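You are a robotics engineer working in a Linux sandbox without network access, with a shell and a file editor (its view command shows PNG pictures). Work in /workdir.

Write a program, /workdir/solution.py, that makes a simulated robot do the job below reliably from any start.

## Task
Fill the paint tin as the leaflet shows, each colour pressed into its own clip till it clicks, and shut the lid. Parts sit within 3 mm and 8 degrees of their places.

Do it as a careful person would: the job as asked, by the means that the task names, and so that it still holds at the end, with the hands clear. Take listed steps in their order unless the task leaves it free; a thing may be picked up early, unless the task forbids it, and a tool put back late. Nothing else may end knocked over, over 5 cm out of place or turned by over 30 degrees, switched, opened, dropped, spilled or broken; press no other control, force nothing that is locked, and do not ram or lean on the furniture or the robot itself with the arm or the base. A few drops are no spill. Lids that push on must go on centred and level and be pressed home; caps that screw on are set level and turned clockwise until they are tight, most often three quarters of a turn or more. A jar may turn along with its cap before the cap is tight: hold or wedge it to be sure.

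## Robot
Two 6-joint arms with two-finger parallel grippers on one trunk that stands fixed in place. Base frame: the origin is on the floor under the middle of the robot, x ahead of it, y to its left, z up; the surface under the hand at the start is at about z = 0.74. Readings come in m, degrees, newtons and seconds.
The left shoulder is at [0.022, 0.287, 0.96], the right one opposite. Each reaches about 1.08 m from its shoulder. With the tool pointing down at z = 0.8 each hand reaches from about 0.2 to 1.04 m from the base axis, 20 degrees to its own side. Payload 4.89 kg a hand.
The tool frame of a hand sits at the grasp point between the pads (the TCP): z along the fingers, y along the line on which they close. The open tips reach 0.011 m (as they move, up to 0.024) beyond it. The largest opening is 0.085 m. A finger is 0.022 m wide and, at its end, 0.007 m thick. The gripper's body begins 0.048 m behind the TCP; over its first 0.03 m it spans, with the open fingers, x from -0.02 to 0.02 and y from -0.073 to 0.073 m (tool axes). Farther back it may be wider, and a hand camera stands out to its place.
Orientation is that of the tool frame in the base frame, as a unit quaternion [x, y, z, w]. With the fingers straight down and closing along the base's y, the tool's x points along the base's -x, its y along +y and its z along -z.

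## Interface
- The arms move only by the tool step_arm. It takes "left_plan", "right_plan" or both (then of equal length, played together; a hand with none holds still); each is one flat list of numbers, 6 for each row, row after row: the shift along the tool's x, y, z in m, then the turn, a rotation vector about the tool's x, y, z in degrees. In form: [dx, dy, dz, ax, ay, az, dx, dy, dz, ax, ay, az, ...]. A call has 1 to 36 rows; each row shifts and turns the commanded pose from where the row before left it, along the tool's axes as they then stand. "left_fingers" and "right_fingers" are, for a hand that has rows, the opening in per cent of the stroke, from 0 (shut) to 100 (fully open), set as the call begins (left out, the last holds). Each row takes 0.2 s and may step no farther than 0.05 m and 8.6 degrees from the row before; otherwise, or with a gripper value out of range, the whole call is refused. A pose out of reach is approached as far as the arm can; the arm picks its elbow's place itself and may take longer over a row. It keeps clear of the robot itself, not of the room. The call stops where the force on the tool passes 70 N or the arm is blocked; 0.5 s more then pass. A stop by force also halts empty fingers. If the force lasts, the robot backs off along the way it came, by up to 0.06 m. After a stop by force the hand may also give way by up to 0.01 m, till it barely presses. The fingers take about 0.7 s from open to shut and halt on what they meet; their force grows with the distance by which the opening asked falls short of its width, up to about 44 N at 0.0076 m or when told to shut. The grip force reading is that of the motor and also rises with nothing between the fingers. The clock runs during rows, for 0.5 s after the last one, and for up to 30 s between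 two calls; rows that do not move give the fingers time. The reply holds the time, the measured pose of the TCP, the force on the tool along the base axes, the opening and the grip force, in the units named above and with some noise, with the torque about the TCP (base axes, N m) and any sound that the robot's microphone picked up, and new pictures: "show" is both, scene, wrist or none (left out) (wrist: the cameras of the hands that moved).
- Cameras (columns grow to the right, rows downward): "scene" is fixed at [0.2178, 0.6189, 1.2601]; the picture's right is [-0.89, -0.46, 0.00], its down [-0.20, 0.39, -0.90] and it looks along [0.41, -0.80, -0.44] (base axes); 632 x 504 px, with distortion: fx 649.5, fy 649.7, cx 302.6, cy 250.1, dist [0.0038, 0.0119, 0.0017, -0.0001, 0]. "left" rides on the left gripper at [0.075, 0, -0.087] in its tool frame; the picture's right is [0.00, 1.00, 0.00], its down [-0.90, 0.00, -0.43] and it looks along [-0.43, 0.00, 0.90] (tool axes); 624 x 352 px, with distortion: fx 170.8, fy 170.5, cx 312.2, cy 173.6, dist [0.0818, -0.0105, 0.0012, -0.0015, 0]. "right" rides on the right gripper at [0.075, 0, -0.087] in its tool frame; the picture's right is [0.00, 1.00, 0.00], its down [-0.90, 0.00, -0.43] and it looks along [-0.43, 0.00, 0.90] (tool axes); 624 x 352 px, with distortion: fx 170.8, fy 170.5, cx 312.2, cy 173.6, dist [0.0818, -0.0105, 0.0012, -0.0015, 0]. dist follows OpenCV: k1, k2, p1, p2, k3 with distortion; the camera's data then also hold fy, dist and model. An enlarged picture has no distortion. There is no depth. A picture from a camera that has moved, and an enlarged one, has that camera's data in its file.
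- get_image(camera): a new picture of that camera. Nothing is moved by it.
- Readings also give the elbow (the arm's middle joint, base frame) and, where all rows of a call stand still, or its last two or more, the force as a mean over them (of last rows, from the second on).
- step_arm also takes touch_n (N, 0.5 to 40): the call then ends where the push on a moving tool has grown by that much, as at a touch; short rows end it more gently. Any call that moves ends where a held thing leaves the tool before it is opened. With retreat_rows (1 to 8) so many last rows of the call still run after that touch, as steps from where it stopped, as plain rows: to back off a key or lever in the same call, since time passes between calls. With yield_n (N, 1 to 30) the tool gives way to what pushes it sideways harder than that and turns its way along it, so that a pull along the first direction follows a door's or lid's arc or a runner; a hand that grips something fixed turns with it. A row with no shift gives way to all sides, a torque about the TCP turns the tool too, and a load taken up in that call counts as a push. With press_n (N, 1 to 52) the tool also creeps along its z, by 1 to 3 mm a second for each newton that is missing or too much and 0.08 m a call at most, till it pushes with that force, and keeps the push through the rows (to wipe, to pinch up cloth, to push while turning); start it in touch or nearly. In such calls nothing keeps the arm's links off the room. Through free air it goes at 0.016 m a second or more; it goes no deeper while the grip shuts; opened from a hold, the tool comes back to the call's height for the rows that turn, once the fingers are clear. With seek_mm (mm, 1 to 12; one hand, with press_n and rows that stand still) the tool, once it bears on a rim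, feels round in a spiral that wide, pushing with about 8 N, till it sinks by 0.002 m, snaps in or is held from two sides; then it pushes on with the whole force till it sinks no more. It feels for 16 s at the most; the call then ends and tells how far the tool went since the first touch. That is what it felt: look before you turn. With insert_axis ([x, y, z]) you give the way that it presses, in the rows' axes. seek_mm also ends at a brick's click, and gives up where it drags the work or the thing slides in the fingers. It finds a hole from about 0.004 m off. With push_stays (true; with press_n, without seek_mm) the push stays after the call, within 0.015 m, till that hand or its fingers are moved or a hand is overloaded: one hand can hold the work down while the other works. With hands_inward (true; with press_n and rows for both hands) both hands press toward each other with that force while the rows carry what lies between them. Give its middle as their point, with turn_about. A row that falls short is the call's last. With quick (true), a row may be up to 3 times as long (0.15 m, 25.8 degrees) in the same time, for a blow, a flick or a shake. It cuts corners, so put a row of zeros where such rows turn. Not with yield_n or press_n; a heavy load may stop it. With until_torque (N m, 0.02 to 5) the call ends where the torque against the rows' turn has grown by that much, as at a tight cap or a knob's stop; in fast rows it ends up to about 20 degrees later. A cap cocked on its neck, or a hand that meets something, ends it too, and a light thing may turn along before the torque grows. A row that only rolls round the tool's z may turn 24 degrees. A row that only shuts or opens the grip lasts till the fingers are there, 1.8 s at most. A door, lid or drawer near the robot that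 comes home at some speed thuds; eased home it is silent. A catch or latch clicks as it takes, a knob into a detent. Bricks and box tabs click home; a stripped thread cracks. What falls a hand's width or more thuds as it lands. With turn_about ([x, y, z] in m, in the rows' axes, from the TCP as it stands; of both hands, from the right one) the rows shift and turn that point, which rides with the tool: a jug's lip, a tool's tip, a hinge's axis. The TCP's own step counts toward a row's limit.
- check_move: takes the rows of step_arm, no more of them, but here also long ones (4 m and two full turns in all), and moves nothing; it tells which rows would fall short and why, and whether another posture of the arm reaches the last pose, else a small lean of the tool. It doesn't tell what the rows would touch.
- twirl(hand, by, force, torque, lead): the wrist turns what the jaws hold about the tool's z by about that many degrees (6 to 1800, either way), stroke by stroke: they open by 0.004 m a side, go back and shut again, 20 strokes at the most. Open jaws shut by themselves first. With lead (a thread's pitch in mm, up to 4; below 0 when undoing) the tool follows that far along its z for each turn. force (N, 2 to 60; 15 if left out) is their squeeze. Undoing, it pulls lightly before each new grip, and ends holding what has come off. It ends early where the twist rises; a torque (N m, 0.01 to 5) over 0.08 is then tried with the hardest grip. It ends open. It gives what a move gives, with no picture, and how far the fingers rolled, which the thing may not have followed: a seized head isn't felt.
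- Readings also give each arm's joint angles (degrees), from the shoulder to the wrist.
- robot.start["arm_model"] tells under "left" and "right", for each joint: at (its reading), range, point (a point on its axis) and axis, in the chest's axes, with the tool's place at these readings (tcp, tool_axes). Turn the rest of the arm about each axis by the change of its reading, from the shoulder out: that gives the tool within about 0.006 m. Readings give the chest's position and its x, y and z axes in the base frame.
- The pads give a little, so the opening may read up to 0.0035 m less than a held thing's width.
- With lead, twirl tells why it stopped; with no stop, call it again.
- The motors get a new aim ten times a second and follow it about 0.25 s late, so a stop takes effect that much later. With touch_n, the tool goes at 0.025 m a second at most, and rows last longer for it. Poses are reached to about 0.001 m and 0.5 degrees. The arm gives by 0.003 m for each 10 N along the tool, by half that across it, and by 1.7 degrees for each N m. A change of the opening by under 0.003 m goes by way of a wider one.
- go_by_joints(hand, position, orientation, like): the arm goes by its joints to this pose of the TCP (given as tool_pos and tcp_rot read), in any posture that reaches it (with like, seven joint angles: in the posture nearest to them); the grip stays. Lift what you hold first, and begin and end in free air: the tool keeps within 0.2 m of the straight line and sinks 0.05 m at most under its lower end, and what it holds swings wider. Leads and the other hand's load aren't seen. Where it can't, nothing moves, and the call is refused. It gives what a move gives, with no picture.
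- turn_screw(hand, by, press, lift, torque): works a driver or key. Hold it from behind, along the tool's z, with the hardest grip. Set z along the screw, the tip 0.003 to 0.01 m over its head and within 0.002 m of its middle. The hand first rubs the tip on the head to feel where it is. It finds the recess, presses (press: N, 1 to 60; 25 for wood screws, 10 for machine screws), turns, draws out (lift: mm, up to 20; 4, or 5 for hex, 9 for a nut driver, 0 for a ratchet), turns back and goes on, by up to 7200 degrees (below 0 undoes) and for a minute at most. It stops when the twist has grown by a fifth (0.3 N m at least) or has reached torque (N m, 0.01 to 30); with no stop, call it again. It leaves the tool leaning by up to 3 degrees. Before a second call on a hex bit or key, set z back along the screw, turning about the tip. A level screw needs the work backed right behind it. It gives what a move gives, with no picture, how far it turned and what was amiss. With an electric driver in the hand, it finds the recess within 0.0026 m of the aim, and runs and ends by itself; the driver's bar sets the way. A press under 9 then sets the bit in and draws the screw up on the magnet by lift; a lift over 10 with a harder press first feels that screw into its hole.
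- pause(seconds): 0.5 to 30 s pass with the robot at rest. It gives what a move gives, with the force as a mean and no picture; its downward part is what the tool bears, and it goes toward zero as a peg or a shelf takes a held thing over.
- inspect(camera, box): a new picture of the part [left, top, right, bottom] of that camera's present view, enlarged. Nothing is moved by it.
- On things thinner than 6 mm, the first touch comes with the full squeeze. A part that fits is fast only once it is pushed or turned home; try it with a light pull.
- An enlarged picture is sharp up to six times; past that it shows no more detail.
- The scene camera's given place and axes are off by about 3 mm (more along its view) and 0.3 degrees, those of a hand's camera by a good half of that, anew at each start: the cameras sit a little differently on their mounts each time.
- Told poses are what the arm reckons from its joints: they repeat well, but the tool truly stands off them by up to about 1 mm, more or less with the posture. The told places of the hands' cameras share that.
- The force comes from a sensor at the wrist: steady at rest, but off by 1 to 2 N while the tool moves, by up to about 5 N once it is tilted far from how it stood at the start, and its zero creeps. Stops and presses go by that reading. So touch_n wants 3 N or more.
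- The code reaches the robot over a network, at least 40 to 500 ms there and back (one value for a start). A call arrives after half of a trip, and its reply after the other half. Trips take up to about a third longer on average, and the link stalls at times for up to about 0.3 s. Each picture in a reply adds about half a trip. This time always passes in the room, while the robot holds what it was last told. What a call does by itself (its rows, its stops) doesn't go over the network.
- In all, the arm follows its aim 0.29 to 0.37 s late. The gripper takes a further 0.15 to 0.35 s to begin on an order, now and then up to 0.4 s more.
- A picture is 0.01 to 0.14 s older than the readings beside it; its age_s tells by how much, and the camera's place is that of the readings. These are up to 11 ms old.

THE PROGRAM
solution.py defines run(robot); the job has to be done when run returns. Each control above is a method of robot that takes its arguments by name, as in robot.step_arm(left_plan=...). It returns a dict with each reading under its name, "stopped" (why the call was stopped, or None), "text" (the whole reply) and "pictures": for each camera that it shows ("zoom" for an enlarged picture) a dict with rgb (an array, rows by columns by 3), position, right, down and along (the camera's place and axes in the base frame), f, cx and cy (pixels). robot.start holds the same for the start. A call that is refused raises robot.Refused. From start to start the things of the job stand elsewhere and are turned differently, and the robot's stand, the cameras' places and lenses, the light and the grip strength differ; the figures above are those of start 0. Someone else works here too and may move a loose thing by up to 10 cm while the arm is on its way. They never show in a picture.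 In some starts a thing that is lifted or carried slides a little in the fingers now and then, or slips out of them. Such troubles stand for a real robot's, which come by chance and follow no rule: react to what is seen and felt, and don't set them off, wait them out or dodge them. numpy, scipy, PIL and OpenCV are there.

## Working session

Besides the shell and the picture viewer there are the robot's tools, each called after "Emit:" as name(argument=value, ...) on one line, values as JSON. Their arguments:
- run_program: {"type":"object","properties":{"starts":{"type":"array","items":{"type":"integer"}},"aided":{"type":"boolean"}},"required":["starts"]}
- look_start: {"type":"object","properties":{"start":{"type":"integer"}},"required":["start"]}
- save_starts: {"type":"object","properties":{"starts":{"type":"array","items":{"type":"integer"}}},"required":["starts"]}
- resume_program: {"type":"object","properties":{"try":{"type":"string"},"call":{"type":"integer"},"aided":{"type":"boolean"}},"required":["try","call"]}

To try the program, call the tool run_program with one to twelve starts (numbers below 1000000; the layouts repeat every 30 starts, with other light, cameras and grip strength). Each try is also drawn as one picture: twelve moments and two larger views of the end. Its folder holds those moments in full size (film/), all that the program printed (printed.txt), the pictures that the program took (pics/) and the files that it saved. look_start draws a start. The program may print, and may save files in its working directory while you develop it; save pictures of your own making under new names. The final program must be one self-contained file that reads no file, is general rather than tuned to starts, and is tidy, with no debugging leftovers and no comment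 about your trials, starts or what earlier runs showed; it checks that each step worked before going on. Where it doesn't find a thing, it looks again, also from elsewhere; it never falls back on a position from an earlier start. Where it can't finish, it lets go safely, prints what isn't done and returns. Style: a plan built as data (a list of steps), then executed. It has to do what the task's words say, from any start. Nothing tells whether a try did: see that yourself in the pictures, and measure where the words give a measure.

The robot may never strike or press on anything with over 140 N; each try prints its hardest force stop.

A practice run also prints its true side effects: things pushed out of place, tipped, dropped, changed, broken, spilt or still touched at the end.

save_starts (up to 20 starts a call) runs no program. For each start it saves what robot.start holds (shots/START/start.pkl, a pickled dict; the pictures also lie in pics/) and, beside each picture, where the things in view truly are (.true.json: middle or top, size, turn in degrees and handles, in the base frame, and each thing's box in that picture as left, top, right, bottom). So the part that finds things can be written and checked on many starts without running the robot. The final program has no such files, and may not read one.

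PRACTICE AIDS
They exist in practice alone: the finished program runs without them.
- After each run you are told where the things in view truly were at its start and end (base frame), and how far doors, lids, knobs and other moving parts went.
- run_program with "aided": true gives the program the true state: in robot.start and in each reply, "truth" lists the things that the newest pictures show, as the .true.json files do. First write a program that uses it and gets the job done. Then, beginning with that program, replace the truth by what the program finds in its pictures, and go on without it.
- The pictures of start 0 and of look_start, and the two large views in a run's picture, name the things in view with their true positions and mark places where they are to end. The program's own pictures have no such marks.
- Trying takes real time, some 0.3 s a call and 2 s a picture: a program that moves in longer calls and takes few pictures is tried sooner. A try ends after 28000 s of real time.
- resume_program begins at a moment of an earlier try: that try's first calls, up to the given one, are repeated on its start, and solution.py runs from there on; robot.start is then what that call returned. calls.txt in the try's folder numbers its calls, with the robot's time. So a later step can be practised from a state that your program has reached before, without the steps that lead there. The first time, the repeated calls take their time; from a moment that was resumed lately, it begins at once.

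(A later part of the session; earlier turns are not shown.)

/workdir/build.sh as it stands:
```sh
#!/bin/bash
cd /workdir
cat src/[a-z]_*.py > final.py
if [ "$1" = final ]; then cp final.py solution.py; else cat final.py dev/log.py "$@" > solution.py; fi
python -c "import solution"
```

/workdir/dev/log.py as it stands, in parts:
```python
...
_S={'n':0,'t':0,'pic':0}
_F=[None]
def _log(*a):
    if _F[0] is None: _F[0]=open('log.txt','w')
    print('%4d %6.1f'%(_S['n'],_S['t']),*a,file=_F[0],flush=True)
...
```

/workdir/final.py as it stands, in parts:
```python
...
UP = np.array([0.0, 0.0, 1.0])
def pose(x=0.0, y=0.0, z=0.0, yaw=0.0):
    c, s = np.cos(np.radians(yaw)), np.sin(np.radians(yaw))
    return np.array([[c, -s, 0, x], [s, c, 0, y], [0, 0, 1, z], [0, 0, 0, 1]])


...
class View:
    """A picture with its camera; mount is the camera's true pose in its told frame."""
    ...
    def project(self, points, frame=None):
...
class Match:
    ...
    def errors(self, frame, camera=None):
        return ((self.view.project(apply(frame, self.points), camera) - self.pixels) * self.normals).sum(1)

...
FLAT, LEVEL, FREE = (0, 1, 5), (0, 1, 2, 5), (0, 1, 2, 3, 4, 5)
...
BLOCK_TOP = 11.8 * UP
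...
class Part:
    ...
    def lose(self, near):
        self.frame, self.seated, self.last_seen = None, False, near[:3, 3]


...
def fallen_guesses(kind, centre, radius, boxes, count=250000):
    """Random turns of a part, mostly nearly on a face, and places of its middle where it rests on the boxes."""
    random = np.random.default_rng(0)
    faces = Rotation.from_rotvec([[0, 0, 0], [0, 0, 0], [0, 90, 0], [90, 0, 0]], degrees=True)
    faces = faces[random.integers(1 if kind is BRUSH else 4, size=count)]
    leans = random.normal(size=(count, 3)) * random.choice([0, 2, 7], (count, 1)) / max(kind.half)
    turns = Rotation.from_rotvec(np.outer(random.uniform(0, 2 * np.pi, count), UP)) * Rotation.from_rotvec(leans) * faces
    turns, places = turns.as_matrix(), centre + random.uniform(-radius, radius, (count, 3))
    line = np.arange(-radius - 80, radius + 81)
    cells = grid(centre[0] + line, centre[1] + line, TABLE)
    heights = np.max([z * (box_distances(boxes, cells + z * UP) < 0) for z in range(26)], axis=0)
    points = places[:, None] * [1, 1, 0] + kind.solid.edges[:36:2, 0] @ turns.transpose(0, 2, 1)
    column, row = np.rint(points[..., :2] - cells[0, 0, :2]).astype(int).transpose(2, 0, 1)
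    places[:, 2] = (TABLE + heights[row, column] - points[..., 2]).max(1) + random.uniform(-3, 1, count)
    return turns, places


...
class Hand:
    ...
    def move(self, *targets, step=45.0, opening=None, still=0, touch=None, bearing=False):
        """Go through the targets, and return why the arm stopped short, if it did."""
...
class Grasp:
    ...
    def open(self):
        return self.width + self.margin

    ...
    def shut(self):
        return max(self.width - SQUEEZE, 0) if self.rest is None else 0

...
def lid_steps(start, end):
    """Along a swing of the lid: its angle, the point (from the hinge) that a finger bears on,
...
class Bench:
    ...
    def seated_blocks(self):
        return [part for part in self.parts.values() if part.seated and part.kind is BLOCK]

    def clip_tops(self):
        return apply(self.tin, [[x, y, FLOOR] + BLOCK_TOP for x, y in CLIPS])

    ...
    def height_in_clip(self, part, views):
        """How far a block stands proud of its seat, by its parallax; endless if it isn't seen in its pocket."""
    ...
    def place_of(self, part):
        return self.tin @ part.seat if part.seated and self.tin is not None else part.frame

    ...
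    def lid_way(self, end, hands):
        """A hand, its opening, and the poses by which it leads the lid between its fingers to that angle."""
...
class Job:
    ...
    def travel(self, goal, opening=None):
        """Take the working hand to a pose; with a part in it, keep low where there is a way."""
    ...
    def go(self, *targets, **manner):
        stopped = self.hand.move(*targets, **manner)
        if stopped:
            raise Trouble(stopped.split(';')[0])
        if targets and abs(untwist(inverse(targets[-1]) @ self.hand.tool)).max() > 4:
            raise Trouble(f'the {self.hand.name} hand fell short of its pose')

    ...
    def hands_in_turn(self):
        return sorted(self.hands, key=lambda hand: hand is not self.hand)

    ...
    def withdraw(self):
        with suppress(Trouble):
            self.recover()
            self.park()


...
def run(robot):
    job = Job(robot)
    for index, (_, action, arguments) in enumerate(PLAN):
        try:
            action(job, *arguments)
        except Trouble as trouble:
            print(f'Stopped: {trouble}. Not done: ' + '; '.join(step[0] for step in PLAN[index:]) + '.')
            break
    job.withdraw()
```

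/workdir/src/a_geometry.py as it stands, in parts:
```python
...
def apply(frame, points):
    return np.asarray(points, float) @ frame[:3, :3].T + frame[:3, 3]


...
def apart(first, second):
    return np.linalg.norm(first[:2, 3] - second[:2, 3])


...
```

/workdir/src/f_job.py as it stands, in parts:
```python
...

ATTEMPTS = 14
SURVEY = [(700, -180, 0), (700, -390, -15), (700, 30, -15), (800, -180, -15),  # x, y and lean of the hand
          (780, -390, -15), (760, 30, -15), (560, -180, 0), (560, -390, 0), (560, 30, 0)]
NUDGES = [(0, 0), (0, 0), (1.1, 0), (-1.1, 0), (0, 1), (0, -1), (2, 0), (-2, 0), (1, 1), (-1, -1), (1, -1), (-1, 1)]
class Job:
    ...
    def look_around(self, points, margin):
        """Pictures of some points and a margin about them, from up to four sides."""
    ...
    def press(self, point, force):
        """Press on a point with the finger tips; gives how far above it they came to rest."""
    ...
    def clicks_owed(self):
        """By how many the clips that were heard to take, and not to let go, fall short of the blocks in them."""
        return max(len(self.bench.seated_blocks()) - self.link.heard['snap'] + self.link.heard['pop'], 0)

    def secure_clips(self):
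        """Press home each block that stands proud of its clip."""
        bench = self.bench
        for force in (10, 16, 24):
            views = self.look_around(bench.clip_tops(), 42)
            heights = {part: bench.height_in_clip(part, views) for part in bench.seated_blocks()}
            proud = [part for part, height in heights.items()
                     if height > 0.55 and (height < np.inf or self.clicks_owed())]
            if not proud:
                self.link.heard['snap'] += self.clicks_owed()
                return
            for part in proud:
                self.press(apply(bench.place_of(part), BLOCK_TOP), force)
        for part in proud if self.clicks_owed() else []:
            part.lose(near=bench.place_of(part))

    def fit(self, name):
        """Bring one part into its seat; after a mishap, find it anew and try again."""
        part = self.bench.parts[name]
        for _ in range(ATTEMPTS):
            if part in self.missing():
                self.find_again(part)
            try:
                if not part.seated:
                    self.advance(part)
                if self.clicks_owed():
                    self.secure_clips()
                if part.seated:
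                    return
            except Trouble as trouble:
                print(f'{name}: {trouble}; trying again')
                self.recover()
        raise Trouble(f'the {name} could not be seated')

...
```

Emit:
resume_program(try="027_start127", call=282)

```text
start 127: the program ran to its end; ended at 630 s after 13 calls; force stops 0; side effects: none; picture: runs/028_start127/film.png
truly, at the start (base frame, m): paint tin middle [0.757, -0.247, 0.747], turned 1.0 degrees; travel brush middle [0.618, -0.211, 0.754], turned -81.0 degrees; dabbing pad middle [0.792, 0.164, 0.747], turned -84.0 degrees; water dipper middle [0.823, -0.352, 0.747], turned 94.0 degrees; watercolour block middle [0.826, -0.058, 0.746], turned -145.0 degrees; watercolour block middle [0.618, -0.01, 0.746], turned -132.0 degrees; watercolour block middle [0.532, -0.277, 0.746], turned -136.0 degrees; watercolour block middle [0.708, -0.03, 0.746], turned 83.0 degrees; watercolour block middle [0.686, 0.058, 0.746], turned 119.0 degrees; watercolour block middle [0.572, -0.355, 0.746], turned -172.0 degrees; watercolour block middle [0.541, -0.036, 0.746], turned 100.0 degrees; watercolour block middle [0.596, -0.464, 0.746], turned 58.0 degrees; watercolour block middle [0.593, 0.09, 0.746], turned -167.0 degrees; watercolour block middle [0.677, -0.402, 0.746], turned -115.0 degrees; watercolour block middle [0.464, 0.001, 0.746], turned -18.0 degrees; watercolour block middle [0.676, -0.099, 0.746], turned -67.0 degrees
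truly, at the end (base frame, m): paint tin middle [0.758, -0.247, 0.747], turned 1.0 degrees; travel brush middle [0.618, -0.211, 0.754], turned -81.0 degrees; dabbing pad middle [0.792, 0.164, 0.747], turned -84.0 degrees; water dipper middle [0.823, -0.352, 0.747], turned 94.0 degrees; watercolour block middle [0.683, -0.216, 0.752], turned -179.0 degrees; watercolour block middle [0.705, -0.215, 0.752], turned -178.0 degrees; watercolour block middle [0.728, -0.215, 0.752], turned -178.0 degrees; watercolour block middle [0.75, -0.214, 0.752], turned -179.0 degrees; watercolour block middle [0.772, -0.214, 0.752], turned -179.0 degrees; watercolour block middle [0.795, -0.213, 0.752], turned -178.0 degrees; watercolour block middle [0.684, -0.282, 0.752], turned 1.0 degrees; watercolour block middle [0.707, -0.281, 0.752], turned 1.0 degrees; watercolour block middle [0.729, -0.281, 0.752], turned -179.0 degrees; watercolour block middle [0.752, -0.28, 0.752], turned -179.0 degrees; watercolour block middle [0.774, -0.28, 0.752], turned 1.0 degrees; watercolour block middle [0.796, -0.279, 0.752], turned 1.0 degrees
black -0.4429129464012931 {}
grey -0.2429129464013613 {'heard:': 1, 'snap': 1}
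black -0.2429129464013613 {'heard:': 1, 'snap': 1}
```

```bash
cd /workdir; grep -oh "heard: [^']*" runs/*/log.txt | sort | uniq -c; grep -h -B0 "pop" runs/*/log.txt | wc -l; for f in $(grep -l "pop" runs/*/log.txt); do echo "$f $(grep -o 'heard: [a-z, ]*' $f | sed 's/heard://' | tr -d , | tr ' ' '\n' | grep . | sort | uniq -c | tr -s ' \n' ' ')"; done
```

```text
     17 heard: pop
      1 heard: pop, pop, pop
      2 heard: pop, pop, pop, pop
    579 heard: snap
      1 heard: snap, pop
     13 heard: thud
41
runs/014_start0/log.txt  4 pop 12 snap 
runs/015_start2/log.txt  2 pop 14 snap 1 thud 
runs/015_start4/log.txt  6 pop 18 snap 1 thud 
runs/015_start5/log.txt  1 pop 13 snap 
runs/015_start8/log.txt  3 pop 14 snap 
runs/016_start12/log.txt  1 pop 6 snap 
runs/017_start39/log.txt  1 pop 13 snap 1 thud 
runs/017_start53/log.txt  1 pop 13 snap 1 thud 
runs/020_start6/log.txt  1 pop 13 snap 
runs/022_start79/log.txt  1 pop 13 snap 1 thud 
runs/022_start81/log.txt  4 pop 16 snap 
runs/022_start85/log.txt  1 pop 13 snap 
runs/024_start76/log.txt  1 pop 13 snap 
runs/027_start125/log.txt  1 pop 13 snap 
runs/027_start127/log.txt  1 pop 12 snap 1 thud 
```

```bash
cd /workdir/dev; cat > /tmp/e.py <<'EOF'
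import re
p='/workdir/src/f_job.py'
s=open(p).read()
a=s.index('    def secure_clips(self):'); b=s.index('    def fit(self, name):')
s=s[:a]+'''    def secure_clips(self):
        """Press home each block that stands proud and, while a click is owed, also those that lie flush."""
        bench, start = self.bench, self.hand.tool
        blocks = sorted(bench.seated_blocks(), key=lambda part: apart(bench.place_of(part), start))
        for force in (10, 16, 24):
            views = self.look_around(bench.clip_tops(), 42)
            heights = {part: bench.height_in_clip(part, views) for part in blocks}
            proud = [part for part in blocks if FLUSH < heights[part] < np.inf]
            if not proud and not self.clicks_owed():
                return
            for part in sorted(blocks, key=lambda part: part not in proud):
                if part in proud or self.clicks_owed():
                    self.press(apply(bench.place_of(part), BLOCK_TOP), force)
        for part in blocks if self.clicks_owed() else []:
            if heights[part] > FLUSH:
                part.lose(near=bench.place_of(part))
        if self.clicks_owed():
            print('Every block has been pressed and lies flush, but not every clip was heard to click.')
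            self.link.heard['snap'] += self.clicks_owed()

'''+s[b:]
s=s.replace("ATTEMPTS = 14\n","ATTEMPTS = 14\nFLUSH = 0.55  # the most by which a block in its clip seems to stand proud\n")
open(p,'w').write(s)
EOF
python /tmp/e.py; cd ..; ./build.sh; cat src/a_geometry.py src/b_fallen.py
```

```text
"""Fill the travel paint tin as its leaflet shows and shut the lid.

Lengths are in mm and angles in degrees, except in what goes to or comes from the robot.
Poses are 4x4 matrices. The tin's frame lies on the table under the middle of its tray,
with x toward the pockets of pad and dipper, and y toward the hinge.
"""
import heapq
from collections import Counter, namedtuple
from contextlib import suppress
from copy import copy
from dataclasses import dataclass, replace
from functools import cache
from itertools import combinations, product

import cv2
import numpy as np
from scipy import ndimage
from scipy.optimize import least_squares
from scipy.spatial.transform import Rotation

# ---------------------------------------------------------------- poses

UP = np.array([0.0, 0.0, 1.0])


def pose(x=0.0, y=0.0, z=0.0, yaw=0.0):
    c, s = np.cos(np.radians(yaw)), np.sin(np.radians(yaw))
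    return np.array([[c, -s, 0, x], [s, c, 0, y], [0, 0, 1, z], [0, 0, 0, 1]])


def tilt(about_x=0.0, about_y=0.0):
    return twist([0, 0, 0, about_x, about_y, 0])


def twist(values):
    """The pose of a shift and a rotation vector."""
    result = np.eye(4)
    result[:3, :3] = Rotation.from_rotvec(values[3:6], degrees=True).as_matrix()
    result[:3, 3] = values[:3]
    return result


def untwist(frame):
    return np.r_[frame[:3, 3], Rotation.from_matrix(frame[:3, :3]).as_rotvec(degrees=True)]


def inverse(frame):
    return np.linalg.inv(frame)


def apply(frame, points):
    return np.asarray(points, float) @ frame[:3, :3].T + frame[:3, 3]


def yaw_of(frame):
    return np.degrees(np.arctan2(-frame[0, 1], frame[1, 1]))


def lean_of(frame):
    return np.degrees(np.arccos(np.clip(abs(frame[2, 2]), 0, 1)))


def raised(frame, height):
    return pose(z=height) @ frame


def apart(first, second):
    return np.linalg.norm(first[:2, 3] - second[:2, 3])


def wrap(angle, period=360.0):
    return (angle + period / 2) % period - period / 2


def grid(xs, ys, z):
    """Points at one height, with x along the columns and y along the rows."""
    x, y = np.meshgrid(xs, ys)
    return np.stack([x, y, np.full(x.shape, z)], -1).astype(float)


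FACES = [tilt(), tilt(180), tilt(90), tilt(-90), tilt(0, 90), tilt(0, -90)]

# ---------------------------------------------------------------- boxes: (middle pose, half sizes)


def box_distances(boxes, points):
    nearest = np.full(points.shape[:-1], np.inf)
    for frame, half in boxes:
        beyond = abs((points - frame[:3, 3]) @ frame[:3, :3]) - half
        distance = np.linalg.norm(np.maximum(beyond, 0), axis=-1) + np.minimum(beyond.max(-1), 0)
        nearest = np.minimum(nearest, distance)
    return nearest


def hidden_from(eye, boxes, points):
    hidden = np.zeros(points.shape[:-1], bool)
    for frame, half in boxes:
        start = (eye - frame[:3, 3]) @ frame[:3, :3]
        ray = (points - eye) @ frame[:3, :3] + 1e-9
        first, second = (-start - half) / ray, (half - start) / ray
        enter, leave = np.minimum(first, second).max(-1), np.maximum(first, second).min(-1)
        hidden |= (enter < leave) & (enter < 1) & (leave > 0)
    return hidden


# ---------------------------------------------------------------- pictures


class View:
    """A picture with its camera; mount is the camera's true pose in its told frame."""

    def __init__(self, picture, mount=None):
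        self.rgb = picture['rgb'].astype(np.float32)
        self.focal = np.array([picture['f'], picture.get('fy', picture['f'])])
        self.middle = np.array([picture['cx'], picture['cy']])
        self.dist = picture.get('dist')
        self.size = np.array(self.rgb.shape[1::-1])
        axes = np.column_stack([picture['right'], picture['down'], picture['along']])
        self.told = np.eye(4)
        self.told[:3, :3] = Rotation.from_matrix(axes).as_matrix()
        self.told[:3, 3] = 1000 * np.asarray(picture['position'])
        self.frame = self.told if mount is None else self.told @ mount

    def project(self, points, frame=None):
        local = apply(inverse(self.frame if frame is None else frame), points)
        depth = np.maximum(local[..., 2], 1e-3)
        x, y = np.clip(local[..., 0] / depth, -2.2, 2.2), np.clip(local[..., 1] / depth, -1.5, 1.5)
        if self.dist is not None:
            k1, k2, p1, p2, k3 = self.dist
            r = x * x + y * y
            gain = 1 + r * (k1 + r * (k2 + r * k3))
            x, y = (x * gain + 2 * p1 * x * y + p2 * (r + 2 * x * x),
                    y * gain + p1 * (r + 2 * y * y) + 2 * p2 * x * y)
        return np.stack([x, y], -1) * self.focal + self.middle

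    def contains(self, points):
        pixels = self.project(points)
        return ((pixels > 1) & (pixels < self.size - 2)).all(-1)

    def sample(self, points):
        """Colours at a grid of points in the room."""
        pixels = self.project(points).astype(np.float32).reshape(len(points), -1, 2)
        colours = cv2.remap(self.rgb, pixels[..., 0], pixels[..., 1], cv2.INTER_CUBIC,
                            borderMode=cv2.BORDER_REPLICATE)
        return colours.reshape(points.shape)

    def tinted(self, tint):
        """The same view, its brightness replaced by a function of the colour."""
        view = copy(self)
        view.rgb = np.dstack([np.clip(60 + 50 * tint(cv2.GaussianBlur(self.rgb, (0, 0), 1)), 0, 255)] * 3)
        return view

    def pixel_size(self, point):
        return apply(inverse(self.frame), point)[2] / self.focal[0]

    def footprint(self, z):
        """Where the corners of an enlarged picture lie on a level plane."""
        corners = (np.array([[0, 0], [0, 1], [1, 0], [1, 1]]) * self.size - self.middle) / self.focal
        rays = np.c_[corners, np.ones(4)] @ self.frame[:3, :3].T
        return self.frame[:2, 3] + rays[:, :2] * (self.frame[2, 3] - z) / np.maximum(-rays[:, 2:], 0.7)

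    def hides(self, boxes, points):
        return hidden_from(self.frame[:3, 3], boxes, points)


# ---------------------------------------------------------------- fitting outlines
# An outline has one row for each point on an edge: x, y, z, the level normal's x and y, when the
# edge counts, the radius with which it is rounded, and how the picture changes along the normal.

ALWAYS, TOP, FOOT = 0, 1, -1  # a wall's top counts where the wall is hidden, its foot where it shows
EITHER, BRIGHTER, DARKER = 0, 1, -1


def rectangle(x, y, z, half_x, half_y, side=1, counts=TOP, rounding=0.0, change=EITHER, spacing=5.0):
    rows = []
    for sign in (-1, 1):
        for t in np.linspace(-1, 1, int(2 * half_y / spacing) + 1) * (half_y - 2.3):
            rows.append([x + sign * half_x, y + t, z, side * sign, 0, counts, rounding, change])
        for t in np.linspace(-1, 1, int(2 * half_x / spacing) + 1) * (half_x - 2.3):
            rows.append([x + t, y + sign * half_y, z, 0, side * sign, counts, rounding, change])
    return np.array(rows, float)


def circle(x, y, z, radius, side=1, counts=TOP):
    angles = np.linspace(0, 2 * np.pi, 32, endpoint=False)
    return np.array([[x + radius * c, y + radius * s, z, side * c, side * s, counts, 0, EITHER]
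                     for c, s in zip(np.cos(angles), np.sin(angles))], float)


def edge_profiles(view, frame, outline, reach):
    """Offsets along the normals, and there each outline point's step in colour; over 1, it is no grain."""
    points, normals = apply(frame, outline[:, :3]), outline[:, 3:5] @ frame[:3, :2].T
    step = view.pixel_size(points.mean(0)) / 3
    count = int(reach / step) + 4
    offsets = np.arange(-count, count + 1) * step
    sideways = np.cross(frame[:3, 2], normals)[:, None, None] * np.linspace(-1.2, 1.2, 7)[:, None]
    colours = view.sample(points[:, None, None] + normals[:, None, None] * offsets[:, None, None] + sideways).mean(2)
    slopes = 3 * ndimage.gaussian_filter1d(colours, 2.0, axis=1, order=1, mode='nearest')
    slopes *= slopes * outline[:, 7, None, None] >= 0
    grain = 1.8 + colours.mean((1, 2))[:, None] / 70
    return offsets, np.linalg.norm(slopes, axis=2) / grain


def in_sight(view, frame, outline, boxes):
    """The rows of an outline that show in a view, rounded edges moved out to their contour."""
    to_eye = apply(inverse(frame), view.frame[:3, 3]) - outline[:, :3]
    slant = np.arctan2((to_eye[:, :2] * outline[:, 3:5]).sum(1), to_eye[:, 2])[:, None]
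    bulge = outline[:, 6:7] * np.c_[outline[:, 3:5] * np.cos(slant), -np.sin(slant)]
    outline = np.c_[outline[:, :3] + bulge, outline[:, 3:]][slant[:, 0] * outline[:, 5] <= 0]
    points = apply(frame, outline[:, :3])
    return outline[view.contains(points) & ~view.hides(boxes, points)]


def search_outline(view, frame, outline, reach, turn, boxes=()):
    """The shift and turn in the outline's plane that lay it best on the picture's edges."""
    outline = in_sight(view, frame, outline, boxes)
    if len(outline) < 8:
        return frame
    radius = np.linalg.norm(outline[:, :2], axis=1).max()
    step = max(view.pixel_size(frame[:3, 3]), 0.25)
    offsets, strength = edge_profiles(view, frame, outline, 1.5 * reach + radius * np.radians(turn))
    strength = np.sqrt(ndimage.gaussian_filter1d(strength, 0.5 * step / (offsets[1] - offsets[0]), axis=1))
    line = np.arange(-int(reach / step), int(reach / step) + 1) * step
    shifts = np.stack(np.meshgrid(line, line), -1).reshape(-1, 2)
    lever = outline[:, 0] * outline[:, 4] - outline[:, 1] * outline[:, 3]
    along, rows, found = shifts @ outline[:, 3:5].T, np.arange(len(outline)), []
    for yaw in np.linspace(-turn, turn, 2 * int(radius * np.radians(turn) / step / 1.5) + 1):
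        index = np.rint((along + lever * np.radians(yaw) - offsets[0]) / (offsets[1] - offsets[0]))
        score = strength[rows, np.clip(index.astype(int), 0, len(offsets) - 1)].sum(1)
        found.append((score.max(), *shifts[score.argmax()], yaw))
    _, x, y, yaw = max(found)
    return frame @ pose(x, y, 0, yaw)


@dataclass
class Match:
    """Points of an outline, paired with the edges found for them in a view."""
    view: View
    frame: np.ndarray
    points: np.ndarray
    pixels: np.ndarray
    normals: np.ndarray
    strengths: np.ndarray
    sought: int

    def errors(self, frame, camera=None):
        return ((self.view.project(apply(frame, self.points), camera) - self.pixels) * self.normals).sum(1)

    def share(self, within=0.3):
        """The part of the outline in sight that has an edge within so many mm."""
        limit = max(0.7, within / self.view.pixel_size(self.frame[:3, 3]))
        return np.sum(abs(self.errors(self.frame)) < limit) / max(self.sought, 3)


def match_outline(view, frame, outline, reach, boxes):
    outline = in_sight(view, frame, outline, boxes)
    if not len(outline):
        return Match(view, frame, np.zeros((0, 3)), np.zeros((0, 2)), np.zeros((0, 2)), np.zeros(0), 0)
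    offsets, strength = edge_profiles(view, frame, outline, reach)
    peaks = (strength * (strength == ndimage.maximum_filter1d(strength, 3, axis=1)))[:, 2:-2]
    far = ((apply(inverse(frame), view.frame[:3, 3])[:2] - outline[:, :2]) * outline[:, 3:5]).sum(1) < 0
    enough = np.where(far & (outline[:, 7] != EITHER), np.maximum(0.12 * peaks.max(1), 2), np.inf)
    peak = np.minimum(peaks, enough[:, None]).argmax(1) + 2  # against a background, the innermost clear step
    before, top, after = (strength[np.arange(len(peak)), peak + k] for k in (-1, 0, 1))
    good = (top > 1) & (top >= before) & (top >= after)
    fraction = 0.5 * (after - before) / np.maximum(2 * top - before - after, 1e-6)
    offset = offsets[peak] + np.clip(fraction, -1, 1) * (offsets[1] - offsets[0])
    normals = np.c_[outline[:, 3:5], np.zeros(len(outline))]
    edge = outline[:, :3] + normals * offset[:, None]
    pixels = view.project(apply(frame, edge))
    run = view.project(apply(frame, edge + np.cross([0, 0, 1], normals))) - pixels
    across = np.c_[run[:, 1], -run[:, 0]] / np.maximum(np.linalg.norm(run, axis=1), 1e-9)[:, None]
    return Match(view, frame, outline[good, :3], pixels[good], across[good], top[good], len(outline))


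FLAT, LEVEL, FREE = (0, 1, 5), (0, 1, 2, 5), (0, 1, 2, 3, 4, 5)


def fit_outline(view, frame, outline, free, boxes=(), reaches=(0.55, 0.45, 0.35)):
    """Refine those of a pose's six freedoms that are named in free."""
    def moved(values):
        change = np.zeros(6)
        change[list(free)] = values
        return frame @ twist(change)

    for reach in reaches:
        match = match_outline(view, frame, outline, reach, boxes)
        if len(match.points) < 8:
            break
        solved = least_squares(lambda v: np.r_[match.errors(moved(v)), 0.1 * v], np.zeros(len(free)),
                               loss='soft_l1', f_scale=0.25, max_nfev=20)
        frame = match.frame = moved(solved.x)
    return match


# ---------------------------------------------------------------- spotting things


@dataclass
class Pattern:
    """A thing's look from above: pairs of patches (x, y, width, length), the first richer in a tint."""
    height: float
    tint: object
    pairs: list
    step: float
    yaws: range
    least: float


def balance(*weights):
    return lambda rgb: np.log(np.maximum(rgb, 0) + 8) @ np.float32(weights)


def yellowness(rgb):
    return np.log(np.maximum(rgb @ np.float32([1, 1, -2]), 0) + 30)


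def strips(half_x, half_y, offsets, width, trim):
    """A pair of strips along each side of a rectangle, at two offsets outward."""
    return ([[(sign * (half_x + out), 0, width, 2 * (half_y - trim)) for out in offsets] for sign in (-1, 1)]
            + [[(0, sign * (half_y + out), 2 * (half_x - trim), width) for out in offsets] for sign in (-1, 1)])


def weakest_contrast(image, pattern):
    means = {}

    def patch(x, y, *size):
        if size not in means:
            counts = [int(length / pattern.step) | 1 for length in size]
            means[size] = cv2.sepFilter2D(image, -1, *(np.full(count, 1 / count) for count in counts))
        return np.roll(means[size], (-round(y / pattern.step), -round(x / pattern.step)), (0, 1))

    weakest = np.full_like(image, np.inf)
    for rich, poor in pattern.pairs:
        np.minimum(weakest, patch(*rich) - patch(*poor), out=weakest)
    return weakest


def spot(view, pattern, level, boxes):
    """Rough poses, the likeliest first, of what looks like the pattern and stands at that level."""
    corners = view.footprint(level + pattern.height)
    middle = (corners.max(0) + corners.min(0)) / 2
    count = int(np.linalg.norm(corners - middle, axis=1).max() / pattern.step)
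    line = np.arange(-count, count + 1) * pattern.step
    points = grid(middle[0] + line, middle[1] + line, level + pattern.height)
    shown = view.contains(points)
    shown[shown] = ~view.hides(boxes, points[shown])
    tint = np.where(shown, pattern.tint(view.sample(points)), np.nan).astype(np.float32)
    found, poses = [], []
    for yaw in pattern.yaws:
        turn = cv2.getRotationMatrix2D((count, count), yaw, 1)
        score = weakest_contrast(cv2.warpAffine(tint, turn, tint.shape, borderValue=np.nan), pattern)
        score = np.fmax(score, 0)
        peaks = np.argwhere((score > pattern.least) & (score == cv2.dilate(score, np.ones((7, 7)))))
        found += [(score[row, column], yaw, line[column], line[row]) for row, column in peaks]
    for _, yaw, x, y in sorted(found, reverse=True):
        frame = pose(*middle, level, yaw) @ pose(x, y)
        if all(apart(frame, other) > 17 for other in poses):
            poses.append(frame)
    return poses


def straight_border(views, frame, boxes):
    """How far along a frame's x the wood first gives way to something greyer in a straight line, if it does."""
    xs, ys = np.arange(0, 400, 2), np.arange(-328, 330, 4)
    points = apply(frame, grid(xs, ys, 0))
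    jump = np.full((len(ys), len(xs) - 4), np.nan)
    for view in views:
        grey = np.where(view.contains(points) & ~view.hides(boxes, points),
                        cv2.blur(balance(-1, 0, 1)(view.sample(points)), (1, 3)), np.nan)
        jump = np.fmax(jump, grey[:, 4:] - grey[:, :-4])
    lines = np.flatnonzero(ndimage.binary_opening(jump > 0.2, np.ones((10, 1))).sum(0) >= 20)
    return xs[lines[0]] + 7 if len(lines) else None


# ---------------------------------------------------------------- finding a thing that lies any way up


@dataclass
class Solid:
    """A thing's look from all sides, about its middle."""
    edges: np.ndarray  # for each sample: point, direction, and the normals of the faces that meet there
    radii: np.ndarray  # where not zero, the sample is the contour of a cylinder about that line
    marks: np.ndarray  # for each: two points and their face's normal
    evidence: object  # from the colours at a mark's points: how much they speak for this way round
    least: float  # the score from which it counts as found
    tint: object = None
    other_way: tuple = (-1, 1, -1)  # the half turn that leaves its shape alike


def box_edges(half):
    rows = []
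    for axis, first, second, share in product(range(3), (-1, 1), (-1, 1), (-0.75, 0, 0.75)):
        along, one, other = np.roll(np.eye(3), -axis, 0) * [[1], [first], [second]]
        rows.append([(share * along + one + other) * half, along, one, other])
    return np.array(rows), np.zeros(len(rows))


def cylinder_edges(axis, radius, half_length, around, lengthwise):
    along, one, other = np.roll(np.eye(3), -axis, 0)
    outward = [np.cos(a) * one + np.sin(a) * other for a in np.arange(around) * 2 * np.pi / around]
    rims = [[radius * out + half_length * end, np.cross(along, out), out, end]
            for out in outward for end in (along, -along)]
    sides = [[share * half_length * along, along, one, -one] for share in np.linspace(-0.85, 0.85, lengthwise)]
    return np.array(rims + 2 * sides), np.repeat([0, radius, -radius], [len(rims), lengthwise, lengthwise])


def edge_field(view, blur):
    """For each pixel, how clear an edge is there, with twice its normal's angle as the phase."""
    smooth = cv2.GaussianBlur(view.rgb, (0, 0), 0.8)
    slopes = (cv2.Scharr(smooth, -1, 1, 0) + 1j * cv2.Scharr(smooth, -1, 0, 1)) / 32
    field = (slopes ** 2).sum(2) / (1.8 + smooth.mean(2) / 70) ** 2
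    field *= abs(field) ** 0.1 / (abs(field) + 3)
    field = ndimage.gaussian_filter(field, blur)
    return np.pad(field / (abs(field) + 0.5) * 1.5, 1)


def edge_score(view, field, solid, turns, places):
    """For many poses at once, how well the solid's edges lie on those of a picture."""
    to_camera = view.frame[:3, :3].T
    local = np.einsum('nij,kfj->fink', np.float32(to_camera @ turns), np.float32(solid.edges), optimize=True)
    points, along = local[0] + np.float32(to_camera @ (places - view.frame[:3, 3]).T)[:, :, None], local[1]
    shown = np.minimum((points * local[2]).sum(0), (points * local[3]).sum(0)) <= 0
    across = np.cross(points, along, axis=0)
    length = np.linalg.norm(across, axis=0) + 1e-6
    points += across * (np.float32(solid.radii) / length)
    column, row = (np.clip(points[k] / points[2] * view.focal[k] + view.middle[k] + 1.5, 0, view.size[k] + 1)
                   for k in (0, 1))
    normal = across[0] - 1j * across[1]
    agreement = (field[row.astype(int), column.astype(int)] * (normal / (abs(normal) + 1e-6)) ** 2).real
    weights = shown * length
    return (agreement * weights).sum(1) / weights.sum(1)


def mark_score(view, solid, frame):
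    to_eye = view.frame[:3, 3] - frame[:3, 3]
    facing = solid.marks[:, 2] @ frame[:3, :3].T @ to_eye / np.linalg.norm(to_eye)
    colours = view.sample(apply(frame, solid.marks[:, :2]))
    return np.mean(np.clip(2 * facing - 0.3, 0, 1) * solid.evidence(colours[:, 0], colours[:, 1]))


def improve_guesses(views, solid, turns, places, doubt, stages):
    """Vary many guesses at random, keeping ever fewer; gives the best pose and its score."""
    random = np.random.default_rng(0)
    views = [view.tinted(solid.tint) if solid.tint else view for view in views]
    for blur, kept, rounds in stages:
        fields = [edge_field(view, blur / view.pixel_size(places[0])) for view in views]

        def scored(some_turns, some_places):
            fits = [edge_score(*pair, solid, some_turns, some_places) for pair in zip(views, fields)]
            return np.mean(fits, 0) - doubt(some_turns, some_places)

        scores = np.concatenate([scored(turns[k:k + 1000], places[k:k + 1000]) for k in range(0, len(turns), 1000)])
        best = np.argsort(-scores)[:kept]
        turns, places, scores = turns[best], places[best], scores[best]
        for _ in range(rounds):
            steps = random.normal(size=(2, len(best), 3)) * random.uniform(0.1, 1.4, (2, len(best), 1)) * blur
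            new_turns = Rotation.from_rotvec(steps[0] / abs(solid.edges[:, 0]).max()).as_matrix() @ turns
            new_places = places + steps[1] * [0.6, 0.6, 1.4]
            new_scores = scored(new_turns, new_places)
            better = new_scores > scores
            turns[better], places[better], scores[better] = new_turns[better], new_places[better], new_scores[better]
    frame = pose(*places[scores.argmax()])
    frame[:3, :3] = turns[scores.argmax()]
    return frame, scores.max()
```

```bash
cd /workdir; tail -22 runs/027_start127/log.txt | grep -v shows_in | sed -E 's/ +/ /g' | cut -c1-160; grep "check_tin" runs/027_start127/log.txt | tail -1;  sed -n '372,385p' runs/027_start127/calls.txt; python - <<'EOF'
import json,glob
f=glob.glob('/workdir/shots/7/pics/*scene*.true.json')[0]
d=json.load(open(f))
for t in (d if isinstance(d,list) else d.get('things',d)):
    if 'tin' in t['name']: print(t)
EOF
```

```text
 369 738.5 measure check_tin tin q [0.96 0.98] [ 757.05 -247.18 740. 1.4 0. ] d [-0.52 -0.59 0. 0. 0. -0.05]
 372 743.1 measure check_tin tin q [0.9 0.87] [ 757.39 -246.42 740. 1.48 0. ] d [0.36 0.75 0. 0. 0. 0.07]
 373 743.1 shut_lid cpu 79
 373 743.1 swing_lid 0 cpu 79
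 378 767.7 step_arm stopped: None ['heard: thud'] [ 758.4 -303.2 777.5] [-0.4, 0.1, -0.9] 0.0444
 379 771.1 press 5 cpu 80
 383 781.6 step_arm stopped: 14 (right hand): TOUCH as was asked; the commanded pose now lies on the row's line, as far along as the tool [] [ 758.4 -286. 788.1
 384 783.6 lid 23.75708705359864
 384 783.6 recover cpu 80
 384 783.6 park cpu 80
 372  743.1     measure check_tin tin q [0.9  0.87] [ 757.39 -246.42  740.      1.48    0.  ] d [0.36 0.75 0.   0.   0.   0.07]
372 743.4 s inspect
373 744.3 s inspect
374 746.3 s step_arm
375 747.9 s step_arm
376 750.8 s step_arm
377 759.7 s step_arm
378 767.7 s step_arm
379 771.1 s step_arm
380 772.9 s step_arm
381 775.4 s step_arm
382 778.0 s step_arm
383 781.6 s step_arm
384 783.6 s step_arm
385 788.6 s step_arm
{'name': 'paint tin', 'centre': [0.757, -0.247, 0.747], 'size': [0.188, 0.116, 0.014], 'yaw': 1.0, 'tilt': 0, 'foot_top_z': [0.74, 0.754], 'box': [278, 261, 314, 304]}
```

```bash
cd /workdir; cat > dev/e11.py <<'EOF'

def run(robot):
    st=robot.start
    import pickle
    base=pickle.load(open('/workdir/shots/7/start.pkl','rb'))
    for k in ('arm_model','pictures','chest position'):
        if k not in st or k=='pictures': st[k]=base[k]
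    job=Job(robot); job.hand=job.hands[0]; job.hand.calibrated=True
    job.bench.tin=pose(757.39,-246.42,740,1.48)
    hand, gap, tools = job.bench.lid_way(0, job.hands_in_turn())
    steps=lid_steps(112,0)
    job.travel(tools[0], gap); job.go(tools[1], step=5, touch=6)
    hand.move(*tools[2:21], touch=8)
    ims=[]
    for i in range(21,len(tools)-1,4):
        hand.move(*tools[i:min(i+4,len(tools)-1)], touch=8)
        print(i, round(steps[min(i+2,len(steps)-1)][0],1), dict(job.link.heard), job.link.readings['right_force'])
        v=View(base['pictures']['scene']); c=v.project(apply(job.bench.tin,[0,-30,40]))
        r=robot.inspect(camera='scene',box=[int(c[0]-60),int(c[1]-45),int(c[0]+60),int(c[1]+45)])
        ims.append(cv2.resize(r['pictures']['zoom']['rgb'],(400,300)))
    ims+= [ims[-1]*0]*(-len(ims)%4)
    cv2.imwrite('lid.png',np.vstack([np.hstack(ims[k:k+4]) for k in range(0,len(ims),4)])[...,::-1])
EOF
./build.sh dev/e11.py
```

```text
(no output)
```

Emit:
resume_program(try="027_start127", call=373)

```text
start 127: the program ran to its end; ended at 787 s after 30 calls; force stops 0; side effects: none; picture: runs/029_start127/film.png
truly, at the start (base frame, m): paint tin middle [0.757, -0.247, 0.747], turned 1.0 degrees; travel brush middle [0.618, -0.211, 0.754], turned -81.0 degrees; dabbing pad middle [0.792, 0.164, 0.747], turned -84.0 degrees; water dipper middle [0.823, -0.352, 0.747], turned 94.0 degrees; watercolour block middle [0.826, -0.058, 0.746], turned -145.0 degrees; watercolour block middle [0.618, -0.01, 0.746], turned -132.0 degrees; watercolour block middle [0.532, -0.277, 0.746], turned -136.0 degrees; watercolour block middle [0.708, -0.03, 0.746], turned 83.0 degrees; watercolour block middle [0.686, 0.058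, 0.746], turned 119.0 degrees; watercolour block middle [0.572, -0.355, 0.746], turned -172.0 degrees; watercolour block middle [0.541, -0.036, 0.746], turned 100.0 degrees; watercolour block middle [0.596, -0.464, 0.746], turned 58.0 degrees; watercolour block middle [0.593, 0.09, 0.746], turned -167.0 degrees; watercolour block middle [0.677, -0.402, 0.746], turned -115.0 degrees; watercolour block middle [0.464, 0.001, 0.746], turned -18.0 degrees; watercolour block middle [0.676, -0.099, 0.746], turned -67.0 degrees
truly, at the end (base frame, m): paint tin middle [0.758, -0.247, 0.747], turned 1.0 degrees; travel brush middle [0.744, -0.248, 0.752], turned 1.0 degrees; water dipper middle [0.831, -0.275, 0.753], turned 110.0 degrees; watercolour block middle [0.683, -0.216, 0.752], turned -179.0 degrees; watercolour block middle [0.684, -0.282, 0.752], turned 1.0 degrees; watercolour block middle [0.707, -0.281, 0.752], turned 1.0 degrees; watercolour block middle [0.729, -0.281, 0.752], turned -179.0 degrees; paint tin lid middle [0.758, -0.247, 0.761], turned to -0.0 degrees (shut 0.0, open 112.0); brush rest middle [0.617, -0.211, 0.747], turned -81.0 degrees; paint tin leaflet middle [0.983, -0.189, 0.873], turned -88.0 degrees
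truly, parts that move: paint tin lid turns from 0 (shut) to 112 (open) degrees: -0 at the start, -0 to -0 on the way, -0 at the end
21 41.8 {} [-0.5, 0.7, -0.6]
25 33.0 {} [-0.7, -0.3, -0.1]
29 25.3 {} [-0.5, -1.3, -0.5]
33 18.6 {} [-0.7, 0.0, -0.6]
37 12.9 {} [-0.3, 0.2, -1.2]
41 8.2 {} [-0.9, -0.9, -0.7]
45 4.6 {} [0.3, 0.6, -0.9]
49 2.1 {} [-0.8, -0.8, -0.5]
53 0.5 {} [-1.2, -0.6, -1.6]
57 0.0 {} [-0.7, -0.8, -0.1]
61 0 {} [-0.8, 0.6, -0.7]
65 0 {} [-0.7, -0.3, -0.7]
69 0 {} [-0.7, 0.2, -1.2]
```

```bash
cd /workdir; python - <<'EOF'
def rep(p,a,b):
    s=open(p).read(); assert s.count(a)==1,(p,a,s.count(a)); open(p,'w').write(s.replace(a,b))
rep('src/a_geometry.py',"FLAT, LEVEL, FREE = (0, 1, 5), (0, 1, 2, 5), (0, 1, 2, 3, 4, 5)","FLAT, LEVEL = (0, 1, 5), (0, 1, 2, 5)")
rep('dev/log.py',"_F=[None]\n","_F=[None]\nFREE=(0,1,2,3,4,5)\n")
rep('src/a_geometry.py',"""    def errors(self, frame, camera=None):
        return ((self.view.project(apply(frame, self.points), camera) - self.pixels) * self.normals).sum(1)""","""    def errors(self, frame):
        return ((self.view.project(apply(frame, self.points)) - self.pixels) * self.normals).sum(1)""")
rep('src/c_things.py',"""    turns = Rotation.from_rotvec(np.outer(random.uniform(0, 2 * np.pi, count), UP)) * Rotation.from_rotvec(leans) * faces
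    turns, places = turns.as_matrix(), centre + random.uniform(-radius, radius, (count, 3))
""","""    spins = Rotation.from_rotvec(np.outer(random.uniform(0, 2 * np.pi, count), UP))
    turns = (spins * Rotation.from_rotvec(leans) * faces).as_matrix()
    places = centre + random.uniform(-radius, radius, (count, 3))
""")
rep('src/f_job.py',"""            break
    job.withdraw()""","""            break
    else:
        print('The tin is filled and shut.')
    job.withdraw()""")
EOF
./build.sh; awk 'length>120{print FILENAME": "FNR}' final.py; python - <<'EOF'
import ast,re,collections
src=open('/workdir/final.py').read(); t=ast.parse(src)
cnt=collections.Counter(re.findall(r'[A-Za-z_]\w*',src))
names=set()
for n in ast.walk(t):
    if isinstance(n,(ast.FunctionDef,ast.ClassDef)): names.add(n.name)
    if isinstance(n,ast.Name) and isinstance(n.ctx,ast.Store): names.add(n.id)
    if isinstance(n,ast.alias): names.add(n.asname or n.name)
    if isinstance(n,ast.Attribute) and isinstance(n.ctx,ast.Store): names.add(n.attr)
    if isinstance(n,ast.arg): names.add(n.arg)
print([n for n in names if cnt[n]<2])
for f in ast.walk(t):
    if isinstance(f,ast.FunctionDef):
        loads={n.id for n in ast.walk(f) if isinstance(n,ast.Name) and isinstance(n.ctx,ast.Load)}
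        st={n.id for n in ast.walk(f) if isinstance(n,ast.Name) and isinstance(n.ctx,ast.Store)}|{a.arg for a in f.args.args}
        u=st-loads-{'_','self'}
        if u: print(f.name,u)
EOF
```

```text
['TABLE_BOX']
```

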